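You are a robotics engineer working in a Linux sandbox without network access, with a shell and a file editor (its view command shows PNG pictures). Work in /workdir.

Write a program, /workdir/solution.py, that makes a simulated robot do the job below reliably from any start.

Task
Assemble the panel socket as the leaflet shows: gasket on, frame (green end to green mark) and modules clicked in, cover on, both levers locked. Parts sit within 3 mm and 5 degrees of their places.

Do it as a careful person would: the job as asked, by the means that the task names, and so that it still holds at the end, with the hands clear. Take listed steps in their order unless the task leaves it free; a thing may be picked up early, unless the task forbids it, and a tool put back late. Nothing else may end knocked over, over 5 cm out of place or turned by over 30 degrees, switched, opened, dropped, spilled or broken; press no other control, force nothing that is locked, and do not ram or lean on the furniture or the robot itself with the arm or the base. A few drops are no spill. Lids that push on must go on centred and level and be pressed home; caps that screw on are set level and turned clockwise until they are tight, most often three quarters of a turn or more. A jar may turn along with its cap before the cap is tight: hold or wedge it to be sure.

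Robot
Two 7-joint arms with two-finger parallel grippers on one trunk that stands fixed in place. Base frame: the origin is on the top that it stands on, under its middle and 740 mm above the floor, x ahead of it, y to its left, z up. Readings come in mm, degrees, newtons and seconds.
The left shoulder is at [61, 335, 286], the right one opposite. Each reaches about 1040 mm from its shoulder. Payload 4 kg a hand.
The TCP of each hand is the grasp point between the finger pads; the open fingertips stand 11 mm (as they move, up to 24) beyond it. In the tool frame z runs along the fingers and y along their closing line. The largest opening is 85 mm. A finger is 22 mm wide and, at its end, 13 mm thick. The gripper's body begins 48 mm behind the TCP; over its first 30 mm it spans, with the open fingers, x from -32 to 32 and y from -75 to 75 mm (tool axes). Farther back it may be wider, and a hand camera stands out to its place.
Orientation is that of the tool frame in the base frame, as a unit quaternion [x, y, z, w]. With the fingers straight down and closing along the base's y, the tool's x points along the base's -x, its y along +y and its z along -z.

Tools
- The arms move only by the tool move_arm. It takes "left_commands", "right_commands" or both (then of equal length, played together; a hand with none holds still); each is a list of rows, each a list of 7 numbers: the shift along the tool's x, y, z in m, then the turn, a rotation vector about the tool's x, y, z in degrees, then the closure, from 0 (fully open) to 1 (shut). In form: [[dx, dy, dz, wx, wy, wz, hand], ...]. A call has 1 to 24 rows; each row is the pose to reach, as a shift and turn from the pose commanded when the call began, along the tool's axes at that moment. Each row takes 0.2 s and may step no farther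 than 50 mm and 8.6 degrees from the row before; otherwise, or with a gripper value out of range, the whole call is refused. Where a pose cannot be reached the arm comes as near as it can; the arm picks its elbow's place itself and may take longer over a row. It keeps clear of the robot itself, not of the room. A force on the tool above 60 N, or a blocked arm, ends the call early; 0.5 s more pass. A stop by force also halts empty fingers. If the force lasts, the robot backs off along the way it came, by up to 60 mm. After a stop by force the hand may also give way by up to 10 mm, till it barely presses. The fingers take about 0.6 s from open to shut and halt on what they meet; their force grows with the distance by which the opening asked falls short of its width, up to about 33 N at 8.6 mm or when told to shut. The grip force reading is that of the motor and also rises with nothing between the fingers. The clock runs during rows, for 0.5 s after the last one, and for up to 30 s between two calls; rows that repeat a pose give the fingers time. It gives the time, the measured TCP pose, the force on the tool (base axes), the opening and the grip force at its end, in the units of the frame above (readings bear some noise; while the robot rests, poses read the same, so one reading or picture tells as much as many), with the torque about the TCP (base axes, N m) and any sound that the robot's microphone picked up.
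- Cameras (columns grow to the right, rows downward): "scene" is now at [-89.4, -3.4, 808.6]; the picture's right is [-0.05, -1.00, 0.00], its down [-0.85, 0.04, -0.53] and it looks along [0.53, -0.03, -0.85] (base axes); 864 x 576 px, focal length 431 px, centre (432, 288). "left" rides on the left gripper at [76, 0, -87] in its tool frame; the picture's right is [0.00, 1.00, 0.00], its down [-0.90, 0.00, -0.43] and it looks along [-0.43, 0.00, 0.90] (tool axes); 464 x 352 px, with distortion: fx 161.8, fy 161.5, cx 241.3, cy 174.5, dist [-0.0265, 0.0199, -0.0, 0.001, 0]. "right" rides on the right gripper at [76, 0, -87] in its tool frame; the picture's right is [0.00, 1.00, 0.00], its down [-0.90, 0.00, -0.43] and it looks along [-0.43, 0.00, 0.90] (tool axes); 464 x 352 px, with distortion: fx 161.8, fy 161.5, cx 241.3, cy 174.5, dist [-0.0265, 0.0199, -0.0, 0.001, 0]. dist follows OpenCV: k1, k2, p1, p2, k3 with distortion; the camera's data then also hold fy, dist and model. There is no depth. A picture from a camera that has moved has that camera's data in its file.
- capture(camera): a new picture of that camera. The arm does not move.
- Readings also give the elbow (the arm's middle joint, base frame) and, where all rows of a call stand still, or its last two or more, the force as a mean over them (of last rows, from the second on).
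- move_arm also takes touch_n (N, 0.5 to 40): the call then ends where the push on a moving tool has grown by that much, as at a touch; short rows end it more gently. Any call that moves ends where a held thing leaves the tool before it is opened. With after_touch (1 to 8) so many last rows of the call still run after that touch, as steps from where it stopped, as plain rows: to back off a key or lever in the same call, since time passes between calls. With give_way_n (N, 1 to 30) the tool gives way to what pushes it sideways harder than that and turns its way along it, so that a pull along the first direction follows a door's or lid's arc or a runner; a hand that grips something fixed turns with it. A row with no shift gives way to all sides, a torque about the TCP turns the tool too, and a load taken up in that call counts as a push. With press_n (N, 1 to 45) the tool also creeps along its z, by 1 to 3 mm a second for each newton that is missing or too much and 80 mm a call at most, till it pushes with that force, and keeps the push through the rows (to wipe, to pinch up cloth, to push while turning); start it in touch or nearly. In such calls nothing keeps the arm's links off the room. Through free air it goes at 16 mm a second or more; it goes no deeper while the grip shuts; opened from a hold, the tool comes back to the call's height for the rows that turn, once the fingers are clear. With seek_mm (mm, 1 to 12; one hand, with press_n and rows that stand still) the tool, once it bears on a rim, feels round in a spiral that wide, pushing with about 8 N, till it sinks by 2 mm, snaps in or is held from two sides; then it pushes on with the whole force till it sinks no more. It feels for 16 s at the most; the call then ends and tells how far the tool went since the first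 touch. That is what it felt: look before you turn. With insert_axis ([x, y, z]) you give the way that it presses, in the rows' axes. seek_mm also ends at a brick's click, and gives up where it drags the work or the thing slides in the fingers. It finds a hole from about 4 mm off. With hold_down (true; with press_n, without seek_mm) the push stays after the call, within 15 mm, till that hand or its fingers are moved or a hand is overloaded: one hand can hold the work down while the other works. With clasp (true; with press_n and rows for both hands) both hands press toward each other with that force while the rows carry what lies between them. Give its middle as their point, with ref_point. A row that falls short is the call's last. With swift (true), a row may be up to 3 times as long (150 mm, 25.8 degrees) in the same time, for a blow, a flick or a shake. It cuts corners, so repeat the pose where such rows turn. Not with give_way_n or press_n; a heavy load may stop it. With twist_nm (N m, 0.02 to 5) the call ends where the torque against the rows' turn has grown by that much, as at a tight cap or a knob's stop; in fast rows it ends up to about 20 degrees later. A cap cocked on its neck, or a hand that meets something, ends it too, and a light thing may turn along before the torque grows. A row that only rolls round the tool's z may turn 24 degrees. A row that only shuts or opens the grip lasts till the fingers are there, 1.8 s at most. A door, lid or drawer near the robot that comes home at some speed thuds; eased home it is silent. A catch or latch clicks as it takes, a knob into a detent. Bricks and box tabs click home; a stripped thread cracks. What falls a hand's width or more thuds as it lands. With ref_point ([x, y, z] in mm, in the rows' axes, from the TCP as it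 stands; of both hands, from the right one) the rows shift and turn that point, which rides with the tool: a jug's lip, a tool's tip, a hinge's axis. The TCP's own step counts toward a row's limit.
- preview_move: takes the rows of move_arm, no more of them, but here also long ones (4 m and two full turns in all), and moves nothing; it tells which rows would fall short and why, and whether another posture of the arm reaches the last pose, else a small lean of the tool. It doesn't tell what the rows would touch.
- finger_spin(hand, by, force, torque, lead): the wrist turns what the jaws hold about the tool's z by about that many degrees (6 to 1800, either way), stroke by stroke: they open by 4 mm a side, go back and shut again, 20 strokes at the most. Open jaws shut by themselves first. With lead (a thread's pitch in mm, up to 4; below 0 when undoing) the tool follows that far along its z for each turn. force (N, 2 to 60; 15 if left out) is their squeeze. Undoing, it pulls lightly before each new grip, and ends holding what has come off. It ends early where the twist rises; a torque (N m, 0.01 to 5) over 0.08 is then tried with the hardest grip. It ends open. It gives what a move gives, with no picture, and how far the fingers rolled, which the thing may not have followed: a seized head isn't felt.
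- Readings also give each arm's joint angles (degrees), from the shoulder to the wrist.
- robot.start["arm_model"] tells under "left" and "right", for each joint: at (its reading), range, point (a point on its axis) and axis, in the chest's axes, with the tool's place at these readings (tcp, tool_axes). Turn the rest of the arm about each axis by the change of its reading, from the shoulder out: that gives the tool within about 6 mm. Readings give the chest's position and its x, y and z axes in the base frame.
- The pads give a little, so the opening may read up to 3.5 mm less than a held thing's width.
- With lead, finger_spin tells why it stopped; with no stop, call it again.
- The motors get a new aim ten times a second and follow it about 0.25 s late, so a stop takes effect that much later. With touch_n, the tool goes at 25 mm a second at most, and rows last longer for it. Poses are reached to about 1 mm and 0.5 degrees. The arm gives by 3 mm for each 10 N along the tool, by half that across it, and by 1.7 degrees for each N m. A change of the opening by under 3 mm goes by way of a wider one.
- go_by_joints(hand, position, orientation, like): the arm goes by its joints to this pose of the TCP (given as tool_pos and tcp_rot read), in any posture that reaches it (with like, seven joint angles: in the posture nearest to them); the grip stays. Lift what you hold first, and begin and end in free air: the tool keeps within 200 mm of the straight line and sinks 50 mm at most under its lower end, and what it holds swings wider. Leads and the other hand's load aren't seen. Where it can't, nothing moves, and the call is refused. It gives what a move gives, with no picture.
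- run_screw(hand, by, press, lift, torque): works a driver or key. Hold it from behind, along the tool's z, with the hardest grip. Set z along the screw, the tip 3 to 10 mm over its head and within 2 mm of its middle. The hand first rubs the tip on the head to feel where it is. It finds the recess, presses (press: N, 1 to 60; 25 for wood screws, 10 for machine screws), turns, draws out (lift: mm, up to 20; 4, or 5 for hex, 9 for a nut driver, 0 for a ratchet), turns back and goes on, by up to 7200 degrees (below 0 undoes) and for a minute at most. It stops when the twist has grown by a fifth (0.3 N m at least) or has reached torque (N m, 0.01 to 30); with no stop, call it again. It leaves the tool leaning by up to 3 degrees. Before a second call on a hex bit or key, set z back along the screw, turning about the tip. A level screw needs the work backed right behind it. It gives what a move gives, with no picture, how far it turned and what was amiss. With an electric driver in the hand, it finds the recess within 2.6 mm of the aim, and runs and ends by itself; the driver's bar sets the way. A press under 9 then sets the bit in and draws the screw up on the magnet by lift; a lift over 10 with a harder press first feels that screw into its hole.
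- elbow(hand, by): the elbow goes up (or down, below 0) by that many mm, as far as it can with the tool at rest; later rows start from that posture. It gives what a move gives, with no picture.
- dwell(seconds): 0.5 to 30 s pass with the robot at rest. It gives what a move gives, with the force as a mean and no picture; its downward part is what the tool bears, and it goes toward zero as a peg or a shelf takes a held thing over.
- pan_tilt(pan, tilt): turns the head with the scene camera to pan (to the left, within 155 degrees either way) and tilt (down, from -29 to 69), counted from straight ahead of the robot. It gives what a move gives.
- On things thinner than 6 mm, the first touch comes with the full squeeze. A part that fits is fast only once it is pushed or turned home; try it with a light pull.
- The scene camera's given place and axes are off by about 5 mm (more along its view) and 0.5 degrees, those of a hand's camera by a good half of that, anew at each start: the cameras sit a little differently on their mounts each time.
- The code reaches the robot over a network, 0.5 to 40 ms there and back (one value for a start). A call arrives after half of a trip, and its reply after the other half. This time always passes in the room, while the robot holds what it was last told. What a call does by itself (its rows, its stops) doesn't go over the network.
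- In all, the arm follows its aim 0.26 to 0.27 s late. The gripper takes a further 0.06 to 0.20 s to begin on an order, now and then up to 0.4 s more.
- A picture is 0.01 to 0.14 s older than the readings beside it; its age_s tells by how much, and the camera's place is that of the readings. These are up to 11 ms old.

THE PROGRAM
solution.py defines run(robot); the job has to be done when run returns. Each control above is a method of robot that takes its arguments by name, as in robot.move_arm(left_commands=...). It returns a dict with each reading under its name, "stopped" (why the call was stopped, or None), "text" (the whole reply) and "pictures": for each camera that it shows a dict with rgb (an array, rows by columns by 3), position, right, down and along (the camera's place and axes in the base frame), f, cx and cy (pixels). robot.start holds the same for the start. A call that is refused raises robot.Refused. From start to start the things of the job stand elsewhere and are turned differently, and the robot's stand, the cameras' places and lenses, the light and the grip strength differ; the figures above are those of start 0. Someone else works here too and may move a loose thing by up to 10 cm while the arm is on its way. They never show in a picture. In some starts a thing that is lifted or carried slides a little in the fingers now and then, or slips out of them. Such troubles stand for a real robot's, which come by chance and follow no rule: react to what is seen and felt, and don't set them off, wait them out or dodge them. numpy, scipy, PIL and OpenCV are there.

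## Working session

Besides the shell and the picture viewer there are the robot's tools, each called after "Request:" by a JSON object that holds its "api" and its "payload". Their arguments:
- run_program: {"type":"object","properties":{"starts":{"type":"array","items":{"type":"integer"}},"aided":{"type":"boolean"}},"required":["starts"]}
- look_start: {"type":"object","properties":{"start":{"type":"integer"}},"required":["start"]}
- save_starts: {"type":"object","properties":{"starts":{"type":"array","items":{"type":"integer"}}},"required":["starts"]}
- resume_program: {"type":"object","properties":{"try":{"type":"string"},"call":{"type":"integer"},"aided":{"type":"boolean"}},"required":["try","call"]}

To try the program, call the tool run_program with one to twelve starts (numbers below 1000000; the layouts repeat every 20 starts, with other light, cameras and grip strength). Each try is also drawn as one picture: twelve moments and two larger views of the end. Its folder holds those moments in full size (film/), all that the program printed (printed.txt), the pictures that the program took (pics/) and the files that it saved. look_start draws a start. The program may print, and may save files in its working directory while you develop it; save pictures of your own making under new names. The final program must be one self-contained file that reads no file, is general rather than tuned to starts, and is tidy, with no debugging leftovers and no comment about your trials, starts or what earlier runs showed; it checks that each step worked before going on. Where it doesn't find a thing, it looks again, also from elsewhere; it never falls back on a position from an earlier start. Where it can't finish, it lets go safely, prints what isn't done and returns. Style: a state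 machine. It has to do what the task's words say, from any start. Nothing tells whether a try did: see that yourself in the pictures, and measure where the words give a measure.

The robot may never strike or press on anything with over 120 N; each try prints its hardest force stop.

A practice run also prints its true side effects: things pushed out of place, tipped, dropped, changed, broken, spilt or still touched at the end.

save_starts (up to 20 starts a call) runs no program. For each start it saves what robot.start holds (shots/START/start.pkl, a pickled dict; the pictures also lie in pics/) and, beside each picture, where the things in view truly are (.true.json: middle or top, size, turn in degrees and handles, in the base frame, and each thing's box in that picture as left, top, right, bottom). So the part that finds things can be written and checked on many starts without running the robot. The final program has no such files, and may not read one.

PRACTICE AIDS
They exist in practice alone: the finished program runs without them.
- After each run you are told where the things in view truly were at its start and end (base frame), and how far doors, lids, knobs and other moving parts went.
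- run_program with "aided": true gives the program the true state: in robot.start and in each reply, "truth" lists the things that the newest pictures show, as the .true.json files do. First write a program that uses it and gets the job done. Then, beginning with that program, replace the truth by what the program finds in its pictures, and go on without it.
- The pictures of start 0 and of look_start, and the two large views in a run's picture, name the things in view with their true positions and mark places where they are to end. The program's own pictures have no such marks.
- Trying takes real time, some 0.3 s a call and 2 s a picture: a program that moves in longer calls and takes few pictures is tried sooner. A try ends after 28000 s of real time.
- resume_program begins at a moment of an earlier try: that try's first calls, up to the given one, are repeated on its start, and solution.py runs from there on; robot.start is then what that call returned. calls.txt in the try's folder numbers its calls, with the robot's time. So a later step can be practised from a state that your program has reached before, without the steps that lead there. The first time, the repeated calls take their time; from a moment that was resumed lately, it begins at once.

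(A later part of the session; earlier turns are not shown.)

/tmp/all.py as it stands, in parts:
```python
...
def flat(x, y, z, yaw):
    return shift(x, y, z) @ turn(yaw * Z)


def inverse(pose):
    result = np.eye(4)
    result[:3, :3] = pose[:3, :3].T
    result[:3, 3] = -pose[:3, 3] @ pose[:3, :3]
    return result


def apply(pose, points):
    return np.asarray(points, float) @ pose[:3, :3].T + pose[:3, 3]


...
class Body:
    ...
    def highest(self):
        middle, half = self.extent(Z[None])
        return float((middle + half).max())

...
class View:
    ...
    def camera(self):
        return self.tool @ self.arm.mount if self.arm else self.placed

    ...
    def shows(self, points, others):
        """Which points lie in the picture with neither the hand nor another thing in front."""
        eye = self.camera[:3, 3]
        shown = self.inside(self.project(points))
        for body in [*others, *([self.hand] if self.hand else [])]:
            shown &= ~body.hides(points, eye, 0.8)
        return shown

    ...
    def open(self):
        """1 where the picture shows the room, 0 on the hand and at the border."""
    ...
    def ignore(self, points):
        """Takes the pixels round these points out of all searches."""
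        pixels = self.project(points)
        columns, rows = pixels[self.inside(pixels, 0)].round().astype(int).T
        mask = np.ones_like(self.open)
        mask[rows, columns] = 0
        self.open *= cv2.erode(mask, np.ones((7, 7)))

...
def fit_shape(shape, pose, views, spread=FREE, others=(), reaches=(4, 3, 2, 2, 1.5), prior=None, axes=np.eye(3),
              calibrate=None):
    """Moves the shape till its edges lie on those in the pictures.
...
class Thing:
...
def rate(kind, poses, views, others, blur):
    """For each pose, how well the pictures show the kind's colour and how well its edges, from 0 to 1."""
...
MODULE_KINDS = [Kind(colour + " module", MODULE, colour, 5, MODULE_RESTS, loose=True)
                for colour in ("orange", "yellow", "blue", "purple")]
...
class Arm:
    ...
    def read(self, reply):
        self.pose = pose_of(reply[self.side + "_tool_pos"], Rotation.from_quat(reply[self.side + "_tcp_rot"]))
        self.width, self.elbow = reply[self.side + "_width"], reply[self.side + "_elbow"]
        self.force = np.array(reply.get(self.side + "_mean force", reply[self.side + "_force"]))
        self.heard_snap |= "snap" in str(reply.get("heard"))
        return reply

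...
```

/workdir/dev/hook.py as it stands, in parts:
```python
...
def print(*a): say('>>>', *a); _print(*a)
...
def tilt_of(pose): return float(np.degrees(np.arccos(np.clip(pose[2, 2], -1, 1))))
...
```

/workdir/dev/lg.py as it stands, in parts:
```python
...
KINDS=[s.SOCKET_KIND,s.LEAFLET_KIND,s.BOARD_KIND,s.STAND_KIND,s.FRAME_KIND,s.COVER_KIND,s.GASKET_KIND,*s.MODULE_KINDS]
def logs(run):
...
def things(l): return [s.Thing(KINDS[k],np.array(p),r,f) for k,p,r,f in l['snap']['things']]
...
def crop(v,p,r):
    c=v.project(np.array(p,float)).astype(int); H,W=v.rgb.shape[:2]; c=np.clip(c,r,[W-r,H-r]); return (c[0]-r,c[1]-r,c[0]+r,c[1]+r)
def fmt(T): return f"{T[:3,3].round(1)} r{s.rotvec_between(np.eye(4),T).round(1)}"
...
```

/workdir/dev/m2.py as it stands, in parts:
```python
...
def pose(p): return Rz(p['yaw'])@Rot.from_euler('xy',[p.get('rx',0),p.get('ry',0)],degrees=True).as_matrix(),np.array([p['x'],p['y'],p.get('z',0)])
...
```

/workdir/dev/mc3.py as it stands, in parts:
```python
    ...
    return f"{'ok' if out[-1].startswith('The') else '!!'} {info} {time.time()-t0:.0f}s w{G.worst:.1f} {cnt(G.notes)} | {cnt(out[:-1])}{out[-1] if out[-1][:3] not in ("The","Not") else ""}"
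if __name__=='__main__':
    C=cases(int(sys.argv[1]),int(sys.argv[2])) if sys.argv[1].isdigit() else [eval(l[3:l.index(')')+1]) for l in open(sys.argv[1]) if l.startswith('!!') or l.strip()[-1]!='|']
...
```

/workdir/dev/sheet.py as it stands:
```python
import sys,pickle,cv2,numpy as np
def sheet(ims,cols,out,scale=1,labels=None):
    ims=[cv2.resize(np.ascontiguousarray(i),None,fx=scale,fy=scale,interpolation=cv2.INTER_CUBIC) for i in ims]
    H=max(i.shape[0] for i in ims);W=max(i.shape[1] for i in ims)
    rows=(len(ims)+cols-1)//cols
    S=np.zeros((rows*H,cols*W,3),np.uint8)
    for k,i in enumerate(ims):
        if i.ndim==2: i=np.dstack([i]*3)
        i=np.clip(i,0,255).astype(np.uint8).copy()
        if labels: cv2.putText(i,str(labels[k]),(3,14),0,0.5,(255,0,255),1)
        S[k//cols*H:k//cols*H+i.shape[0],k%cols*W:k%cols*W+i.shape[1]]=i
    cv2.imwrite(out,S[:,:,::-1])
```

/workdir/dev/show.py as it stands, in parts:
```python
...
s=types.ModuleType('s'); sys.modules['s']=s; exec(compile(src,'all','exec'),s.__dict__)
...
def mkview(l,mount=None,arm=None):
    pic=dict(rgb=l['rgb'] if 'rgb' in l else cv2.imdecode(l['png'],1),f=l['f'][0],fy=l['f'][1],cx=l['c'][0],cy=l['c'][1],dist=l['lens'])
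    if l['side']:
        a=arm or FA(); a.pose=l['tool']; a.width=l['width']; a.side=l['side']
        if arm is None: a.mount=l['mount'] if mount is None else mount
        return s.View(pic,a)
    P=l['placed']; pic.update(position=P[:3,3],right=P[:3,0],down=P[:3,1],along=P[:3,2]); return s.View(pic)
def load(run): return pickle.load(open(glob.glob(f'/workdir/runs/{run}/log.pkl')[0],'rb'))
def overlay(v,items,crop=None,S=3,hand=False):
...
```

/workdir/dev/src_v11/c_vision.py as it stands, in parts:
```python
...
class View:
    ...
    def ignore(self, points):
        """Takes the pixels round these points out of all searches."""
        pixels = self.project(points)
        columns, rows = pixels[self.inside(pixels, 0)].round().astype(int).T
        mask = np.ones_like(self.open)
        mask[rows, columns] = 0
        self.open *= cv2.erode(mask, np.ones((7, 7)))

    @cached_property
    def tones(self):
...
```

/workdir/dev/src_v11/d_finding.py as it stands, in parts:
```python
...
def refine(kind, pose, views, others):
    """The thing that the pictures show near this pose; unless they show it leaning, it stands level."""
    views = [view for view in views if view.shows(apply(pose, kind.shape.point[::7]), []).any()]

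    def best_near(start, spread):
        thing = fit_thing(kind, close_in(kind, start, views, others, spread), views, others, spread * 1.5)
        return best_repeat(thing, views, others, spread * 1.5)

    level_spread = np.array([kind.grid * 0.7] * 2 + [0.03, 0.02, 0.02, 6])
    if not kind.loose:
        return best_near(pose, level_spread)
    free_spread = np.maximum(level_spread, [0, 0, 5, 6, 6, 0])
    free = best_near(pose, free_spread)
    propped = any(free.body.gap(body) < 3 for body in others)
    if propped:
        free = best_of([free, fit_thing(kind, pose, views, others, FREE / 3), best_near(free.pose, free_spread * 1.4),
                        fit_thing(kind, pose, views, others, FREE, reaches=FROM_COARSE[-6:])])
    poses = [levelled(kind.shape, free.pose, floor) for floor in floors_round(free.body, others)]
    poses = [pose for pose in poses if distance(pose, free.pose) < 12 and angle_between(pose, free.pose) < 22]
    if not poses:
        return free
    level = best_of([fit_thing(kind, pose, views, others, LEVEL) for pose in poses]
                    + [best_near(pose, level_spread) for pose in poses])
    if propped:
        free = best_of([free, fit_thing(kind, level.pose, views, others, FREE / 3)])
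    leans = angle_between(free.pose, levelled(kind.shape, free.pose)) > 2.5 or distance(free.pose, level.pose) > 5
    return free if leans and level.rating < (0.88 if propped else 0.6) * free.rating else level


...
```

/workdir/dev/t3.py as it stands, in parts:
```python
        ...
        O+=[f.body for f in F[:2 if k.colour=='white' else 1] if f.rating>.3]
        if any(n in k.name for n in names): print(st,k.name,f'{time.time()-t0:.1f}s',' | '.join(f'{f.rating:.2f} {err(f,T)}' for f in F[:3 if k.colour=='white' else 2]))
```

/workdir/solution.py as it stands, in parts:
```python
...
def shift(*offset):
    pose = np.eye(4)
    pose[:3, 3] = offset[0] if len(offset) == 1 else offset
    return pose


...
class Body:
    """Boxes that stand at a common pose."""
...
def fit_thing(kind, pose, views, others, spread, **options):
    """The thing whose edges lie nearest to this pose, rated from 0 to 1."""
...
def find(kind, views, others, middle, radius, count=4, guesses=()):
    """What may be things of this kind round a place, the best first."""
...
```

```bash
cd /workdir && cat dev/show.py | head -50; cat > dev/k1.py <<'E'
from lg import *
run=sys.argv[1]; L=logs(run)
K=s.MODULE_KINDS[-1]; true=s.flat(525,-31,0,-12)
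print(K.shape.span)
for l in L:
    if l['tag'] not in('survey','search','look') or not l['side'] or l['calls']>600: continue
    v=l['view']; O=[s.ROBOT]+[t.body for t in things(l) if np.linalg.norm(t.middle-[525,-31,17])>15]
    th=s.Thing(K,true); sh=v.shows(th.swatches,O).mean(); eye=v.camera[:3,3]
    if np.linalg.norm(eye-th.middle)>260: continue
    f=s.fit_shape(K.shape,true,[v],s.LEVEL/10,O,reaches=(3,2,2,1.5)); c=s.rate(K,f.pose[None],[v],O,.8)[0][0]
    S=things(l)[0].pose
    print(l['calls'],l['tag'],l['side'],'eye',s.apply(s.inverse(S),eye).round(),'shown',round(sh,2),'col',round(c,2),'sup',round(f.support,2),'enc',round(f.enclosure,2))
E
python3 dev/k1.py 050_start149; python3 dev/k1.py 029_start109
```

```text
import sys; sys.path.insert(0,'/workdir'); sys.path.insert(0,'/workdir/dev')
import pickle, glob, numpy as np, cv2, types
from sheet import sheet
src=''.join(open(f).read() for f in sorted(glob.glob(__import__('os').environ.get('SRC','/workdir/src')+'/*.py')))
s=types.ModuleType('s'); sys.modules['s']=s; exec(compile(src,'all','exec'),s.__dict__)
open('/tmp/all.py','w').write(src)
class FA:
    pass
ARMS={}
def mkview(l,mount=None,arm=None):
    pic=dict(rgb=l['rgb'] if 'rgb' in l else cv2.imdecode(l['png'],1),f=l['f'][0],fy=l['f'][1],cx=l['c'][0],cy=l['c'][1],dist=l['lens'])
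    if l['side']:
        a=arm or FA(); a.pose=l['tool']; a.width=l['width']; a.side=l['side']
        if arm is None: a.mount=l['mount'] if mount is None else mount
        return s.View(pic,a)
    P=l['placed']; pic.update(position=P[:3,3],right=P[:3,0],down=P[:3,1],along=P[:3,2]); return s.View(pic)
def load(run): return pickle.load(open(glob.glob(f'/workdir/runs/{run}/log.pkl')[0],'rb'))
def overlay(v,items,crop=None,S=3,hand=False):
    x0,y0,x1,y1=crop or (0,0,v.rgb.shape[1],v.rgb.shape[0])
    im=cv2.resize(v.rgb[y0:y1,x0:x1].astype(np.uint8),None,fx=S,fy=S,interpolation=cv2.INTER_CUBIC)
    tr=lambda q:(int(round((q[0]+.5-x0)*S-.5)),int(round((q[1]+.5-y0)*S-.5)))
    for shape,T in items:
        for q in v.edges_of(shape,T,[])[2]: cv2.circle(im,tr(q),1 if S>2 else 0,(255,0,255),-1)
    if hand:
        for b in v.hand.solids:
            c=s.apply(v.tool,s.surface_points(b,2)); 
            h=cv2.convexHull(np.array([tr(q) for q in np.clip(v.project(c),-500,1000)],np.int32)); cv2.polylines(im,[h],True,(0,255,0),1)
    return im
import truth as TR
def dataset():
    out={}
    for f in sorted(glob.glob('/workdir/runs/01[567]_start*/log.pkl')):
        st=int(f.split('start')[1].split('/')[0]); out[st]=f
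    return out
def loadset(st):
    L=pickle.load(open(dataset()[st],'rb'))
    for l in L:
        if l['side']: l['mount']=[m for m in L if m['side']==l['side']][-1]['mount'] if [m for m in L if m['side']==l['side']][-1]['tag']!='cal' else l['mount']
        l['view']=mkview(l)
    x,y,a=TR.socket(st)
    return L,s.flat(round(x/35.355)*35.355,round(y/35.355)*35.355,0,a),TR.things(st)
s.tilt_of = lambda pose: float(np.degrees(np.arccos(np.clip(pose[2, 2], -1, 1))))
[15. 30. 34.]
113 survey right eye [ -6. -73. 177.] shown 0.02 col 0.0 sup 0.38 enc 0.0
117 survey right eye [-106. -100.  178.] shown 0.74 col 0.48 sup 0.62 enc 1.0
129 survey right eye [-201.  166.  183.] shown 0.35 col 0.0 sup 0.72 enc 0.82
134 survey right eye [-139.  106.  184.] shown 0.87 col 0.69 sup 0.64 enc 1.0
144 survey right eye [-35. 173. 184.] shown 0.0 col 0.0 sup 0.0 enc 0.0
171 search right eye [-104.  -54.  181.] shown 0.72 col 0.66 sup 0.64 enc 1.0
175 search right eye [-110.   35.  190.] shown 0.76 col 0.7 sup 0.75 enc 1.0
180 search right eye [-120.  118.  152.] shown 0.85 col 0.66 sup 0.78 enc 1.0
185 search right eye [ 44. 113. 184.] shown 0.0 col 0.0 sup 0.0 enc 0.0
194 search right eye [ 81.  34. 185.] shown 0.0 col 0.0 sup 0.0 enc 0.0
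206 search right eye [ 44. 106. 210.] shown 0.0 col 0.0 sup 0.0 enc 0.0
246 search right eye [-156.   20.  184.] shown 0.93 col 0.61 sup 0.64 enc 1.0
251 search right eye [-110.  -62.  185.] shown 0.76 col 0.7 sup 0.63 enc 1.0
255 search right eye [-102.   95.  171.] shown 0.72 col 0.73 sup 0.8 enc 1.0
273 search right eye [-69.  14. 260.] shown 0.46 col 0.61 sup 0.63 enc 1.0
335 look right eye [ -7. -74. 177.] shown 0.02 col 0.0 sup 0.16 enc 0.0
339 look right eye [ -67. -134.  178.] shown 0.3 col 0.0 sup 0.69 enc 0.64
367 look right eye [ -9. -73. 180.] shown 0.06 col 0.0 sup 0.46 enc 0.0
371 look right eye [ -71. -134.  179.] shown 0.24 col 0.0 sup 0.68 enc 0.57
490 look right eye [-115.  117.  183.] shown 0.0 col 0.0 sup 0.0 enc 0.0
494 look right eye [-197.  140.  184.] shown 0.0 col 0.0 sup 0.0 enc 0.0
550 search right eye [-160.   23.  184.] shown 0.94 col 0.58 sup 0.7 enc 1.0
554 search right eye [-121.  -58.  184.] shown 0.81 col 0.49 sup 0.68 enc 1.0
558 search right eye [-88.  65. 184.] shown 0.59 col 0.6 sup 0.75 enc 1.0Traceback (most recent call last):
  File "/workdir/dev/k1.py", line 2, in <module>
    run=sys.argv[1]; L=logs(run)
                       ~~~~^^^^^
  File "/workdir/dev/lg.py", line 5, in logs
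    L=load(run); last={l['side']:l['mount'] for l in L}
  File "/workdir/dev/show.py", line 17, in load
    def load(run): return pickle.load(open(glob.glob(f'/workdir/runs/{run}/log.pkl')[0],'rb'))
                                           ~~~~~~~~~~~~~~~~~~~~~~~~~~~~~~~~~~~~~~~~~^^^
IndexError: list index out of range
```

```bash
cd /workdir && cat > dev/k2.py <<'E'
from lg import *
run=sys.argv[1]; L=logs(run)
K=s.MODULE_KINDS[-1]; true=s.flat(525,-31,0,-12); tiles=[]
for ids in ([171,175,180],[246,251,255],[550,554,558]):
    ls=[l for l in L if l['calls'] in ids]; V=[l['view'] for l in ls]
    O=[s.ROBOT]+[t.body for t in things(ls[0]) if np.linalg.norm(t.middle-[525,-31,17])>15]
    f=s.fit_shape(K.shape,true,V,s.LEVEL,O,reaches=(3,2,2,1.5)); t=s.fit_thing(K,true,V,O,s.LEVEL)
    gap=min(s.Body(K.shape.shell,f.pose).gap(b) for b in O)
    print(ids,fmt(f.pose),'sup',round(f.support,2),'enc',f.enclosure,'col',s.rate(K,f.pose[None],V,O,.8)[0].round(2).tolist(),'gap',round(gap,1),'rating',round(t.rating,2))
    F=s.find(K,V,O,np.array([525,-31,17.]),40,4,[s.shift(3,-1,0)@true]); print('   find',[(round(x.rating,2),fmt(x.pose)) for x in F])
    for v in V:
        c=crop(v,[525,-31,17],32); tiles.append(overlay(v,[(K.shape,f.pose)],c,S=6))
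cv2.imwrite('/tmp/a.png',np.vstack([np.hstack(tiles[i:i+3]) for i in (0,3,6)])[...,::-1])
E
python3 dev/k2.py 050_start149; sed -n 149,218p solution.py; sed -n 266,296p solution.py
```

```text
[171, 175, 180] [525.  -31.3  -0. ] r[  0.    0.  -11.7] sup 0.72 enc 1.0 col [0.69] gap 3.7 rating 0.49
   find [(0.3, '[525.8 -31.4  -0. ] r[  0.    0.  -17.3]')]
[246, 251, 255] [524.9 -31.1  -0. ] r[  0.   0. -11.] sup 0.67 enc 1.0 col [0.69] gap 3.4 rating 0.46
   find [(0.28, '[529.4 -26.1  -0.5] r[  6.3  -2.4 165.1]')]
[550, 554, 558] [525.2 -31.4   0. ] r[  0.    0.  -10.7] sup 0.69 enc 1.0 col [0.56] gap 3.7 rating 0.39
   find [(0.39, '[525.2 -31.4   0. ] r[  0.    0.  -10.7]')]
class Shape:
    """What a thing looks like: solid boxes, and points on the edges that show in a picture."""

    def __init__(self, solids, spacing):
        self.solids = self.shell = np.array(solids)  # a hollow thing's shell is less than its solids
        self.pins = []  # boxes that stand out from it, which the fingers have to keep off
        self.spacing = spacing
        low, high = self.solids[:, 0].min(axis=0), self.solids[:, 1].max(axis=0)
        self.middle, self.span, self.size = (low + high) / 2, high - low, max(high - low)
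        self.corners = corners(np.array([low, high]))
        self.point, self.along, self.inward = (np.zeros((0, 3)) for _ in range(3))
        self.faces = np.zeros((0, 2, 3))
        self.contrast = np.zeros(0)
        self.outline_only = np.zeros(0, bool)
        self.swatch = np.zeros((0, 3))
        self.swatch_face = np.zeros((0, 3))
        self.swatch_colour = np.zeros(0, str)

    def add_swatches(self, xs, ys, zs, face=Z, colour=""):
        """Points of a face at which the thing's own colour shows, or the one that is named."""
        points = np.array(list(itertools.product(xs, ys, zs)), float)
        self.swatch = np.vstack([self.swatch, points])
        self.swatch_face = np.vstack([self.swatch_face, [face] * len(points)])
        self.swatch_colour = np.append(self.swatch_colour, [colour] * len(points))
        return self

    def add_edge(self, start, end, faces, inward, contrast=0, outline_only=False):
        """contrast is 1 where the inward side is the brighter one, -1 where it is darker, else 0."""
        start, end = np.array(start, float), np.array(end, float)
        count = max(1, round(np.linalg.norm(end - start) / self.spacing) - 1)
        shares = np.arange(1, count + 1)[:, None] / (count + 1)
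        self.point = np.vstack([self.point, start + shares * (end - start)])
        self.along = np.vstack([self.along, [unit(end - start)] * count])
        self.inward = np.vstack([self.inward, [inward] * count])
        self.faces = np.vstack([self.faces, [faces] * count])
        self.contrast = np.append(self.contrast, [contrast] * count)
        self.outline_only = np.append(self.outline_only, [outline_only] * count)

    def add_box(self, solid, hollow=False, **style):
        """The edges of a box, or the two rims of an upright opening."""
        for axis, (a, b) in itertools.product(range(3), itertools.product((0, 1), repeat=2)):
            if hollow and axis == 2:
                continue
            i, j = [k for k in range(3) if k != axis]
            ends = solid.copy()
            ends[:, i], ends[:, j] = solid[a, i], solid[b, j]
            faces = np.array([np.eye(3)[i] * (2 * a - 1) * (-1 if hollow else 1), np.eye(3)[j] * (2 * b - 1)])
            self.add_edge(*ends, faces, -faces.sum(axis=0), **style)
        return self

    def add_rectangle(self, x, y, z, contrast=0, pose=np.eye(4)):
        """A mark on a face, or the mouth of a pocket."""
        (x0, y0, _), (x1, y1, _) = box(x, y, 0)
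        ring = apply(pose, [(x0, y0, z), (x1, y0, z), (x1, y1, z), (x0, y1, z)])
        for start, end in zip(ring, np.roll(ring, -1, axis=0)):
            up = pose[:3, 2]
            self.add_edge(start, end, [up, up], np.cross(up, unit(end - start)), contrast)
        return self


SLOT_X = (np.arange(6) - 2.5) * 17.5
MARK_Y, MARK_Z = -45.8, 12.8
SHOULDER_Z, COLLAR_Z = 62.0, 75.0
LEVER_PIVOT, OPEN_BAR, LOCKED_BAR = (40, 0, 52), (82.5, 0, 49), (72.2, 0, 80)
LEVER_WIDTH, LEVER_SWING, BAR_RADIUS = 61.0, 45.0, 5.5
MODULE_SIZE = np.array([15.0, 30.0, 34.0])
HOLE_PITCH = 4.9
FRAME_HEIGHT, COVER_HEIGHT = 22.0, 41.0
LEAFLET_COLUMN = 100.5



def block_shape(x, y, z, spacing, inset, ribs=0):
    solid = box(x, y, (0, z))
    shape = Shape([solid] + [box(x - 25, y - 25, (z, z + ribs))] * (ribs > 0), spacing).add_box(solid)
    for axis, side in itertools.product(range(3), (0, 1)):
        spans = list(np.linspace(solid[0] + inset, solid[1] - inset, 3).T)
        spans[axis] = [solid[side, axis]]
        shape.add_swatches(*spans, face=np.eye(3)[axis] * (2 * side - 1))
    return shape


def cover_shape():
    """A box that is open below, with pins for the levers."""
    shape = block_shape(124, 52, 38.2, 3, 7, ribs=COVER_HEIGHT - 38.2)
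    shape.add_rectangle(117, 45, 0, contrast=-1, pose=turn(180 * X))
    shape.pins = [box((end * 37, end * 43), 64, (7, 13)) for end in (-1, 1)]
    shape.shell = np.array(walls(124, 52, (0, 38), 3.5) + [box(124, 52, (36, 38))])
    shape.swatch_colour = np.where(shape.swatch_face[:, 2] < 0, "shade", "")
    return shape


def signal_module_shape():
    """White on a white table, it shows best by the holes in its top."""
    shape = block_shape(*MODULE_SIZE, 2, 2.2)
    for x, y in itertools.product((-3, 3), HOLE_PITCH * np.arange(-2, 3)):
        shape.add_rectangle((x - 1.1, x + 1.1), (y - 1.1, y + 1.1), MODULE_SIZE[2], contrast=-1)
    return shape


def board_shape():
```

View /tmp/a.png

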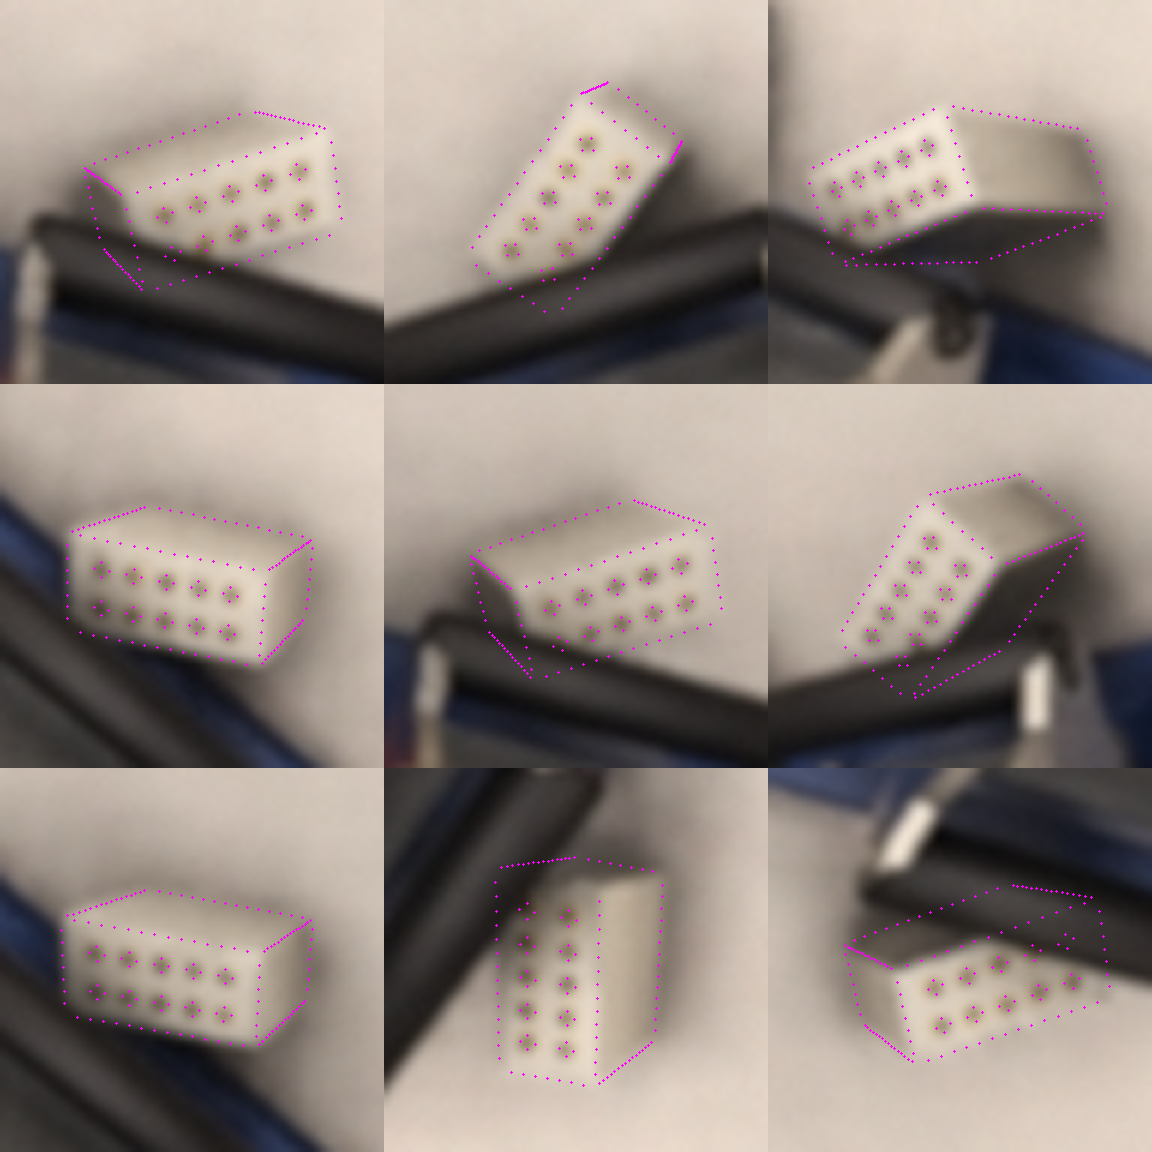

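```bash
cd /workdir && nproc && ls runs/*/log.pkl | wc -l && ls runs/*/log.pkl | cut -d/ -f2 | tr '\n' ' ' && sed -n 1,17p solution.py && sed -n 100,145p solution.py && cat dev/bench.py | head -50
```

```text
2
113
004_start0 005_start0 007_start1 008_start1 009_start1 010_start1 011_start1 012_start1 013_start1 014_start0 014_start3 015_start0 015_start3 016_start10 016_start13 016_start14 016_start15 016_start16 016_start2 016_start4 016_start5 016_start7 016_start8 017_start1 019_start1 020_start1 021_start10 021_start13 021_start2 021_start3 021_start4 021_start8 025_start36 026_start23 026_start25 026_start26 026_start27 026_start29 026_start31 026_start37 026_start39 027_start40 027_start41 027_start46 027_start49 027_start51 027_start52 027_start57 027_start59 028_start42 028_start43 028_start44 028_start45 028_start47 028_start48 028_start50 028_start53 030_start60 030_start61 030_start62 030_start63 030_start64 030_start65 031_start66 031_start67 031_start68 031_start69 031_start70 032_start68 032_start70 032_start72 032_start73 032_start74 032_start75 033_start70 033_start72 033_start74 033_start76 033_start77 033_start78 034_start79 034_start80 034_start81 034_start82 034_start83 034_start84 034_start85 034_start86 035_start77 035_start78 035_start87 035_start88 035_start90 036_start77 037_start77 037_start81 038_start66 038_start72 038_start77 038_start83 039_start91 039_start92 039_start93 039_start94 039_start96 039_start98 044_start122 045_start122 046_start122 048_start106 048_start144 050_start148 050_start149 """Assembles the panel socket: gasket, frame, six modules, cover, both levers.

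The hand cameras find each thing by fitting its known shape to the pictures. For each part a grasp is
planned that is clear of its neighbours both where it lies and where it goes; a part that has no such
grasp is first set down on a free spot. The class Assembly at the end is the state machine.
"""
import itertools
from collections import Counter
from copy import copy
from dataclasses import dataclass
from enum import Enum, auto
from functools import cached_property

import cv2
import numpy as np
from scipy.spatial.transform import Rotation



def crosses(solids, starts, end):
    """Which of the lines from the starts to the end pass through one of the boxes."""
    ray = (end - starts)[:, None]
    ray[np.abs(ray) < 1e-6] = 1e-6
    low, high = ((solids[:, side] - starts[:, None]) / ray for side in (0, 1))
    enter, leave = np.minimum(low, high).max(axis=2), np.maximum(low, high).min(axis=2)
    return ((enter < leave) & (leave > 0) & (enter < 1)).any(axis=1)


@dataclass(eq=False)
class Body:
    """Boxes that stand at a common pose."""
    solids: np.ndarray
    pose: np.ndarray

    def extent(self, axes):
        """The middle and the half length of each box along each of the axes."""
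        middle = apply(self.pose, self.solids.mean(axis=1)) @ axes.T
        return middle, (self.solids[:, 1] - self.solids[:, 0]) / 2 @ np.abs(axes @ self.pose[:3, :3]).T

    def lowest(self):
        middle, half = self.extent(Z[None])
        return float((middle - half).min())

    def highest(self):
        middle, half = self.extent(Z[None])
        return float((middle + half).max())

    def gap(self, other):
        """The width of the gap between two bodies, by separating axes; below zero where they overlap."""
        mine, theirs = self.pose[:3, :3].T, other.pose[:3, :3].T
        axes = np.vstack([mine, theirs, unit(np.cross(mine[:, None], theirs).reshape(-1, 3) + 1e-4 * Z)])
        (middle, half), (other_middle, other_half) = self.extent(axes), other.extent(axes)
        return float((np.abs(middle[:, None] - other_middle) - half[:, None] - other_half).max(axis=2).min())

    def hides(self, points, eye, margin):
        """Which points the body, grown by the margin, hides from the eye."""
        back = inverse(self.pose)
        points, eye, solids = apply(back, points), apply(back, eye), self.solids + [[-margin], [margin]]
        hidden = crosses(np.array([[solids[:, 0].min(axis=0), solids[:, 1].max(axis=0)]]), points, eye)
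        if len(solids) > 1 and hidden.any():
            hidden[hidden] = crosses(solids, points[hidden], eye)
        return hidden

"""bench.py MODE [filter] : MODE = survey | look | search"""
from lg import *
import glob, itertools, os
from multiprocessing import Pool
NAME={'gasket':'gasket','cover':'cover','frame':'frame'}
def truths(ls,kind):
    w=kind.name.split()[0]; out=[]
    for l in ls:
        for t in l['truth']:
            if w in t['name'] and (w!='socket') and not any(np.linalg.norm(np.subtract(t['centre'],u['centre']))<3 for u in out): out.append(t)
    return out
def judge(th,T):
    if not T: return 99,'n/a'
    t=min(T,key=lambda t:np.linalg.norm(th.middle-t['centre'])); d=th.middle-t['centre']
    ax=lambda a:min(a%90,90-a%90)
    return np.linalg.norm(d),f"{th.rating:.2f} d{np.linalg.norm(d):.1f} t{s.tilt_of(th.pose):.0f}/{t.get('tilt')}"
def groups(L,tag):
    out=[]
    for k,g in itertools.groupby(L,key=lambda l:(l['tag'],l['snap']['floor'],l['snap']['part'],l['snap']['left'],len(l['snap']['things']))):
        if k[0]==tag: out.append(list(g))
    return out
def survey(run):
    L=logs(run); G=groups(L,'survey')[0]; V=[l['view'] for l in G]; T=things(G[0]); out=[]; t0=time.time()
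    for kind in (s.BOARD_KIND,s.STAND_KIND,s.FRAME_KIND,s.COVER_KIND,s.GASKET_KIND,*s.MODULE_KINDS):
        n=2 if kind.colour=='white' else 1
        F=s.find(kind,V,[s.ROBOT]+[t.body for t in T],s.apply(T[0].pose,60*s.Y),480,4*n); TT=truths(G,kind)
        for f in F[:n]:
            d,txt=judge(f,TT); bad=d>5 or f.rating<.3
            if bad or f.rating<.45: out.append(('!!' if bad else '')+kind.name[:3]+' '+txt)
        if len(F)<n: out.append('!!'+kind.name[:3]+' none')
        if len(F)>n and F[n].rating>.2: out.append(kind.name[:3]+' rival '+judge(F[n],TT)[1])
        T+=[f for f in F[:n] if f.rating>(.3 if kind.loose else .15)]
    return [f'{run} {time.time()-t0:.0f}s '+' | '.join(out)]
def look(run):
    L=logs(run); out=[]; ds=[]; seen=[]; t0=time.time()
    for G in groups(L,'look'):
        G=G[:2]; T=things(G[0]); i=G[0]['snap']['part']
        if i is None or len(G)<2 or os.environ.get('KIND','') not in T[i].kind.name: continue
        p=T[i]; TT=truths(G,p.kind)
        if any(k is p.kind and np.linalg.norm(m-p.middle)<2 for k,m in seen): continue
        seen.append((p.kind,p.middle))
        F=s.find(p.kind,[l['view'] for l in G],[s.ROBOT]+[t.body for t in T if t is not p],p.middle,float(os.environ.get('RAD',120)),int(os.environ.get('CNT',4)),[p.pose])
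        d,txt=judge(F[0],TT) if F else (99,'none'); ds.append(d)
        if d>3 or F[0].rating<.5: out.append(f"{run} {G[0]['calls']} {p.kind.name} {txt}")
    return out+[f'{run} n{len(ds)} med{np.median(ds):.2f} {time.time()-t0:.0f}s']
def lost_kind(G):
    T=things(G[0]); order=[s.GASKET_KIND,s.FRAME_KIND]+[{k.colour[0]:k for k in s.MODULE_KINDS}[x] for x in 'owbwpy']+[s.COVER_KIND]
    return order[9-G[0]['snap']['left']]
def search(run):
    L=logs(run); out=[]
```

```bash
cd /workdir && cat > dev/near_set.py <<'E'
"""collects the close-up picture groups of modules from logged runs"""
from lg import *
from collections import Counter
order=[s.GASKET_KIND,s.FRAME_KIND]+[{k.colour[0]:k for k in s.MODULE_KINDS}[x] for x in 'owbwpy']+[s.COVER_KIND]
def targets(l):
    return {(n,sg):(l['tool']@s.inverse(s.shift(76-.17*170,sg*170*n/(n+6),170-86)@s.DOWN))[:3,3] for n in(2,3) for sg in(-1,1)}
out=[]
for f in sorted(glob.glob('runs/*/log.pkl')):
    run=f.split('/')[1]
    if run<'026': continue
    try: L=load(run)
    except Exception as e: print(run,e); continue
    if not any(l['truth'] for l in L): continue
    i=0
    while i<len(L):
        l=L[i]; got=None
        if l['side'] and l['tag'] in('survey','search','look'):
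            for (n,sg),t in targets(l).items():
                G=L[i:i+n]
                if len(G)==n and all(g['side'] and g['tag']==l['tag'] and min(np.linalg.norm(t-targets(g)[n,q]) for q in(-1,1))<4 for g in G) and (not got or n>len(got[1])): got=(t,G)
        if not got: i+=1; continue
        t,G=got; i+=len(G); T=things(l); p=l['snap']['part'] if l['tag']=='look' else None
        if l['tag']=='look':
            if p is None: continue
            kinds=[T[p].kind]
        elif l['tag']=='search': kinds=list(Counter(order[9-l['snap']['left']:])-Counter(x.kind for x in T if x.kind.loose and not x.fitted))[:1]
        else: kinds=[s.MODULE_KINDS[-1]] if sum(x.kind is s.MODULE_KINDS[3] for x in T) else []
        for k in kinds:
            if k.is_module:
                tr=[x for g in G for x in g['truth'] if k.colour in x['name']]
                out.append(dict(run=run,calls=l['calls'],tag=l['tag'],kind=KINDS.index(k),target=t,part=p,G=[{a:b for a,b in g.items() if a!='truth'} for g in G],truth=tr))
pickle.dump(out,open('/tmp/near.pkl','wb'))
print(len(out),Counter((o['tag'],KINDS[o['kind']].colour=='white') for o in out))
E
python3 dev/near_set.py
cat > dev/near_eval.py <<'E'
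from lg import *
from multiprocessing import Pool
D=pickle.load(open('/tmp/near.pkl','rb'))
def one(i):
    o=D[i]; T=things(o['G'][0]); V=[mkview(g) for g in o['G']]; k=KINDS[o['kind']]; p=o['part']
    for v in V: v.ignore(s.apply(T[1].pose,s.LEAFLET_SHEET))
    O=[s.ROBOT]+[t.body for j,t in enumerate(T) if j!=p]; t0=time.time()
    guess=T[p].pose if p is not None else s.shift(o['target']-k.shape.middle)
    F=s.find(k,V,O,o['target'],{'look':120,'search':40,'survey':60}[o['tag']],4,[guess])
    res=[]
    for f in F[:2]:
        t=min(o['truth'],key=lambda t:np.linalg.norm(f.middle-t['centre']),default=None)
        res.append(dict(r=f.rating,pose=f.pose,d=np.linalg.norm(f.middle-t['centre']) if t else 999,tilt=t and t.get('tilt'),yaw=t and t['yaw']))
    return res,time.time()-t0
if __name__=='__main__':
    cv2.setNumThreads(1)
    ids=[i for i,o in enumerate(D) if o['tag']!='look' or KINDS[o['kind']].colour=='white' or i%3==0]
    with Pool(2) as P: R=P.map(one,ids,4)
    pickle.dump(dict(zip(ids,R)),open(sys.argv[1],'wb')); print(len(ids),sum(r[1] for r in R))
E
OMP_NUM_THREADS=1 OPENBLAS_NUM_THREADS=1 timeout 560 python3 dev/near_eval.py /tmp/old.pkl
```

```text
572 Counter({('look', False): 274, ('look', True): 131, ('search', False): 86, ('search', True): 75, ('survey', True): 6})
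401 591.061422586441
```

```bash
cd /workdir && diff -r src dev/src_v11 && echo clean && python3 - <<'E'
p='src/c_vision.py'; t=open(p).read()
t=t.replace('''        self.open *= cv2.erode(mask, np.ones((7, 7)))

''','''        self.open = self.open * cv2.erode(mask, np.ones((7, 7)))

    def past(self, others, place):
        """A copy of the view that ignores where other things hide what lies below this place and round it."""
        span = np.arange(-40, 41, 2.0)
        points = place + np.dstack(np.meshgrid(span, span, 0)).reshape(-1, 3)
        view = copy(self)
        view.ignore(points[~self.shows(points, others)])
        return view

''')
open(p,'w').write(t)
p='src/d_finding.py'; t=open(p).read()
t=t.replace('''[::7]), []).any()]

''','''[::7]), []).any()]
    if kind.is_module:  # small enough for another thing to hide much of it
        top = [*apply(pose, kind.shape.middle)[:2], Body(kind.shape.solids, pose).highest()]
        views = [view.past(others, top) for view in views]

''')
open(p,'w').write(t)
E
diff -r src dev/src_v11; python3 dev/k2.py 050_start149
cat > dev/near_cmp.py <<'E'
from lg import *
D=pickle.load(open('/tmp/near.pkl','rb')); A,B=(pickle.load(open(f,'rb')) for f in sys.argv[1:3])
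def cls(r): 
    if not r: return 'none'
    r=r[0]; return ('ok' if r['d']<2.5 else 'off' if r['d']<20 else 'FALSE') if r['r']>s.SURE else ('miss' if r['d']<20 else 'rej')
from collections import Counter
print(Counter(cls(A[i][0]) for i in A)); print(Counter(cls(B[i][0]) for i in B)); print(sum(a[1] for a in A.values()),sum(a[1] for a in B.values()))
f=lambda r:f"{cls(r):5s} {r[0]['r']:.2f} d{r[0]['d']:.1f} t{s.tilt_of(r[0]['pose']):.0f}/{r[0]['tilt']}" if r else 'none'
for i in A:
    a,b=A[i][0],B[i][0]; o=D[i]
    if cls(a)!=cls(b) or cls(b) in('off','FALSE','miss') or (cls(b)=='rej' and b[0]['r']>.25): print(i,o['run'],o['calls'],o['tag'],KINDS[o['kind']].colour,'|',f(a),'|',f(b))
for X in (A,B):
    ok=[x[0][0] for i,x in X.items() if cls(x[0])=='ok']; w=[x[0][0]['r'] for i,x in X.items() if cls(x[0])=='ok' and KINDS[D[i]['kind']].colour=='white']
    print(np.percentile([r['d'] for r in ok],[50,90,98]).round(2).tolist(),np.percentile(w,[2,10,50]).round(2).tolist())
E
OMP_NUM_THREADS=1 OPENBLAS_NUM_THREADS=1 timeout 560 python3 dev/near_eval.py /tmp/new.pkl; python3 dev/near_cmp.py /tmp/old.pkl /tmp/new.pkl
```

```text
clean
diff -r src/c_vision.py dev/src_v11/c_vision.py
93,101c93
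<         self.open = self.open * cv2.erode(mask, np.ones((7, 7)))
< 
<     def past(self, others, place):
<         """A copy of the view that ignores where other things hide what lies below this place and round it."""
<         span = np.arange(-40, 41, 2.0)
<         points = place + np.dstack(np.meshgrid(span, span, 0)).reshape(-1, 3)
<         view = copy(self)
<         view.ignore(points[~self.shows(points, others)])
<         return view
---
>         self.open *= cv2.erode(mask, np.ones((7, 7)))
diff -r src/d_finding.py dev/src_v11/d_finding.py
293,295d292
<     if kind.is_module:  # small enough for another thing to hide much of it
<         top = [*apply(pose, kind.shape.middle)[:2], Body(kind.shape.solids, pose).highest()]
<         views = [view.past(others, top) for view in views]
[171, 175, 180] [525.  -31.3  -0. ] r[  0.    0.  -11.7] sup 0.72 enc 1.0 col [0.69] gap 3.7 rating 0.49
   find [(0.71, '[525.  -31.3  -0. ] r[ -0.   -0.  168.3]')]
[246, 251, 255] [524.9 -31.1  -0. ] r[  0.   0. -11.] sup 0.67 enc 1.0 col [0.69] gap 3.4 rating 0.46
   find [(0.66, '[524.9 -31.1  -0. ] r[  0.   0. -11.]')]
[550, 554, 558] [525.2 -31.4   0. ] r[  0.    0.  -10.7] sup 0.69 enc 1.0 col [0.56] gap 3.7 rating 0.39
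   find [(0.6, '[525.2 -31.3  -0.1] r[  0.   -0.  169.3]')]
401 593.2604718208313
Counter({'ok': 307, 'rej': 65, 'miss': 14, 'off': 9, 'FALSE': 6})
Counter({'ok': 310, 'rej': 65, 'miss': 11, 'off': 9, 'FALSE': 6})
591.061422586441 593.2604718208313
24 026_start26 271 search orange | miss  0.27 d4.2 t0/79 | miss  0.27 d4.2 t0/79
83 027_start49 368 look white | miss  0.28 d0.6 t0/0 | ok    0.43 d0.6 t0/0
140 028_start48 388 look white | FALSE 0.77 d999.0 t0/None | FALSE 0.77 d999.0 t0/None
141 028_start48 427 look blue | FALSE 0.71 d999.0 t0/None | FALSE 0.71 d999.0 t0/None
142 028_start48 463 look white | FALSE 0.71 d999.0 t0/None | FALSE 0.71 d999.0 t0/None
144 028_start48 535 look yellow | FALSE 0.80 d999.0 t0/None | FALSE 0.80 d999.0 t0/None
153 028_start50 826 look purple | off   0.70 d3.2 t13/14 | off   0.70 d3.2 t13/14
210 030_start64 927 search purple | miss  0.35 d5.6 t7/44 | miss  0.35 d5.6 t7/44
219 030_start65 586 look purple | off   0.44 d8.3 t0/7 | off   0.44 d8.3 t0/7
228 031_start66 577 search white | miss  0.31 d0.2 t0/180 | miss  0.31 d0.2 t0/180
229 031_start66 624 look white | FALSE 0.39 d999.0 t90/None | FALSE 0.39 d999.0 t90/None
230 031_start66 667 look white | miss  0.28 d9.9 t94/90 | miss  0.28 d9.9 t94/90
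231 031_start66 711 search white | miss  0.24 d2.4 t0/90 | miss  0.24 d2.4 t0/90
232 031_start66 755 look white | off   0.65 d5.1 t90/90 | off   0.65 d5.1 t90/90
261 031_start69 136 search white | miss  0.22 d1.9 t0/0 | ok    0.71 d0.2 t0/0
347 032_start73 561 search purple | miss  0.27 d6.7 t0/90 | miss  0.27 d6.7 t0/90
381 032_start75 1301 look purple | off   0.51 d2.7 t0/90 | off   0.51 d2.7 t0/90
391 033_start70 377 search white | off   0.43 d3.1 t3/90 | off   0.43 d3.1 t3/90
393 033_start70 464 look white | off   0.43 d9.4 t93/90 | off   0.43 d9.4 t93/90
394 033_start70 503 search white | miss  0.31 d3.0 t7/90 | miss  0.31 d3.0 t7/90
401 033_start70 834 look white | FALSE 0.48 d999.0 t90/None | FALSE 0.48 d999.0 t90/None
402 033_start70 874 look white | miss  0.34 d2.2 t0/90 | miss  0.34 d2.2 t0/90
403 033_start70 913 search white | miss  0.21 d2.5 t0/90 | miss  0.21 d2.5 t0/90
404 033_start70 973 look white | off   0.48 d3.5 t90/180 | off   0.48 d3.5 t90/180
406 033_start70 1053 look white | miss  0.29 d3.0 t0/90 | miss  0.29 d3.0 t0/90
407 033_start70 1096 search white | miss  0.29 d2.5 t0/90 | miss  0.29 d2.5 t0/90
408 033_start70 1150 look white | off   0.71 d4.9 t90/90 | off   0.71 d4.9 t90/90
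411 033_start70 1280 look purple | off   0.67 d3.0 t13/14 | off   0.67 d3.0 t13/14
568 050_start149 550 search white | miss  0.23 d5.2 t0/0 | ok    0.61 d0.4 t0/0
[0.51, 0.94, 1.4] [0.46, 0.6, 0.74]
[0.51, 0.93, 1.4] [0.52, 0.64, 0.74]
```

```bash
cd /workdir && cat > dev/far_eval.py <<'E'
from lg import *
from multiprocessing import Pool
import itertools
RUNS='027_start49 031_start69 050_start149 028_start42 028_start43 028_start44 028_start45 028_start47 028_start50 028_start53 030_start60 030_start61 030_start63 030_start64 031_start66 031_start67 031_start68 032_start72 032_start75 033_start76 034_start79 039_start91 039_start94 039_start98'.split()
def one(run):
    L=logs(run); G=[l for l in L if l['tag']=='survey'][:6]; V=[l['view'] for l in G]
    after=things([l for l in L if l['tag'] in('look','search')][0]); out=[]
    for k in (s.MODULE_KINDS[-1],s.MODULE_KINDS[1]):
        n=2 if k.colour=='white' else 1
        O=[s.ROBOT]+[t.body for t in after if t.kind is not k and t.kind.colour!='white']
        tr=[t['centre'] for l in G for t in l['truth'] if k.colour in t['name']]
        F=s.find(k,V,O,s.apply(after[0].pose,60*s.Y),480,4*n)
        out.append(' '.join(f"{f.rating:.2f}"+(f"/{d:.0f}" if (d:=min([np.linalg.norm(f.middle-c) for c in tr]+[999]))<20 else 'X') for f in F[:n+1]))
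    return f'{run:13s} {out[0]:24s} {out[1]:16s}'
if __name__=='__main__':
    cv2.setNumThreads(1)
    with Pool(2) as P: print('\n'.join(P.map(one,RUNS,1)))
E
export OMP_NUM_THREADS=1 OPENBLAS_NUM_THREADS=1; SRC=/workdir/dev/src_v11 python3 dev/far_eval.py > /tmp/fo.txt; python3 dev/far_eval.py > /tmp/fn.txt; paste /tmp/fo.txt <(cut -c14- /tmp/fn.txt)
```

```text
multiprocessing.pool.RemoteTraceback: 
"""
Traceback (most recent call last):
  File "/workdir/dev/far_eval.py", line 6, in one
    L=logs(run); G=[l for l in L if l['tag']=='survey'][:6]; V=[l['view'] for l in G]
  File "/workdir/dev/lg.py", line 7, in logs
    lf=[l['truth'] for l in L if any(t['name']=='leaflet' for t in l['truth'])][0]
       ~~~~~~~~~~~~~~~~~~~~~~~~~~~~~~~~~~~~~~~~~~~~~~~~~~~~~~~~~~~~~~~~~~~~~~~~^^^
IndexError: list index out of range
"""

The above exception was the direct cause of the following exception:

Traceback (most recent call last):
  File "/workdir/dev/far_eval.py", line 17, in <module>
    with Pool(2) as P: print('\n'.join(P.map(one,RUNS,1)))
                                       ~~~~~^^^^^^^^^^^^
IndexError: list index out of range
multiprocessing.pool.RemoteTraceback: 
"""
Traceback (most recent call last):
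  File "/workdir/dev/far_eval.py", line 6, in one
    L=logs(run); G=[l for l in L if l['tag']=='survey'][:6]; V=[l['view'] for l in G]
  File "/workdir/dev/lg.py", line 7, in logs
    lf=[l['truth'] for l in L if any(t['name']=='leaflet' for t in l['truth'])][0]
       ~~~~~~~~~~~~~~~~~~~~~~~~~~~~~~~~~~~~~~~~~~~~~~~~~~~~~~~~~~~~~~~~~~~~~~~~^^^
IndexError: list index out of range
"""

The above exception was the direct cause of the following exception:

Traceback (most recent call last):
  File "/workdir/dev/far_eval.py", line 17, in <module>
    with Pool(2) as P: print('\n'.join(P.map(one,RUNS,1)))
                                       ~~~~~^^^^^^^^^^^^
IndexError: list index out of range
```

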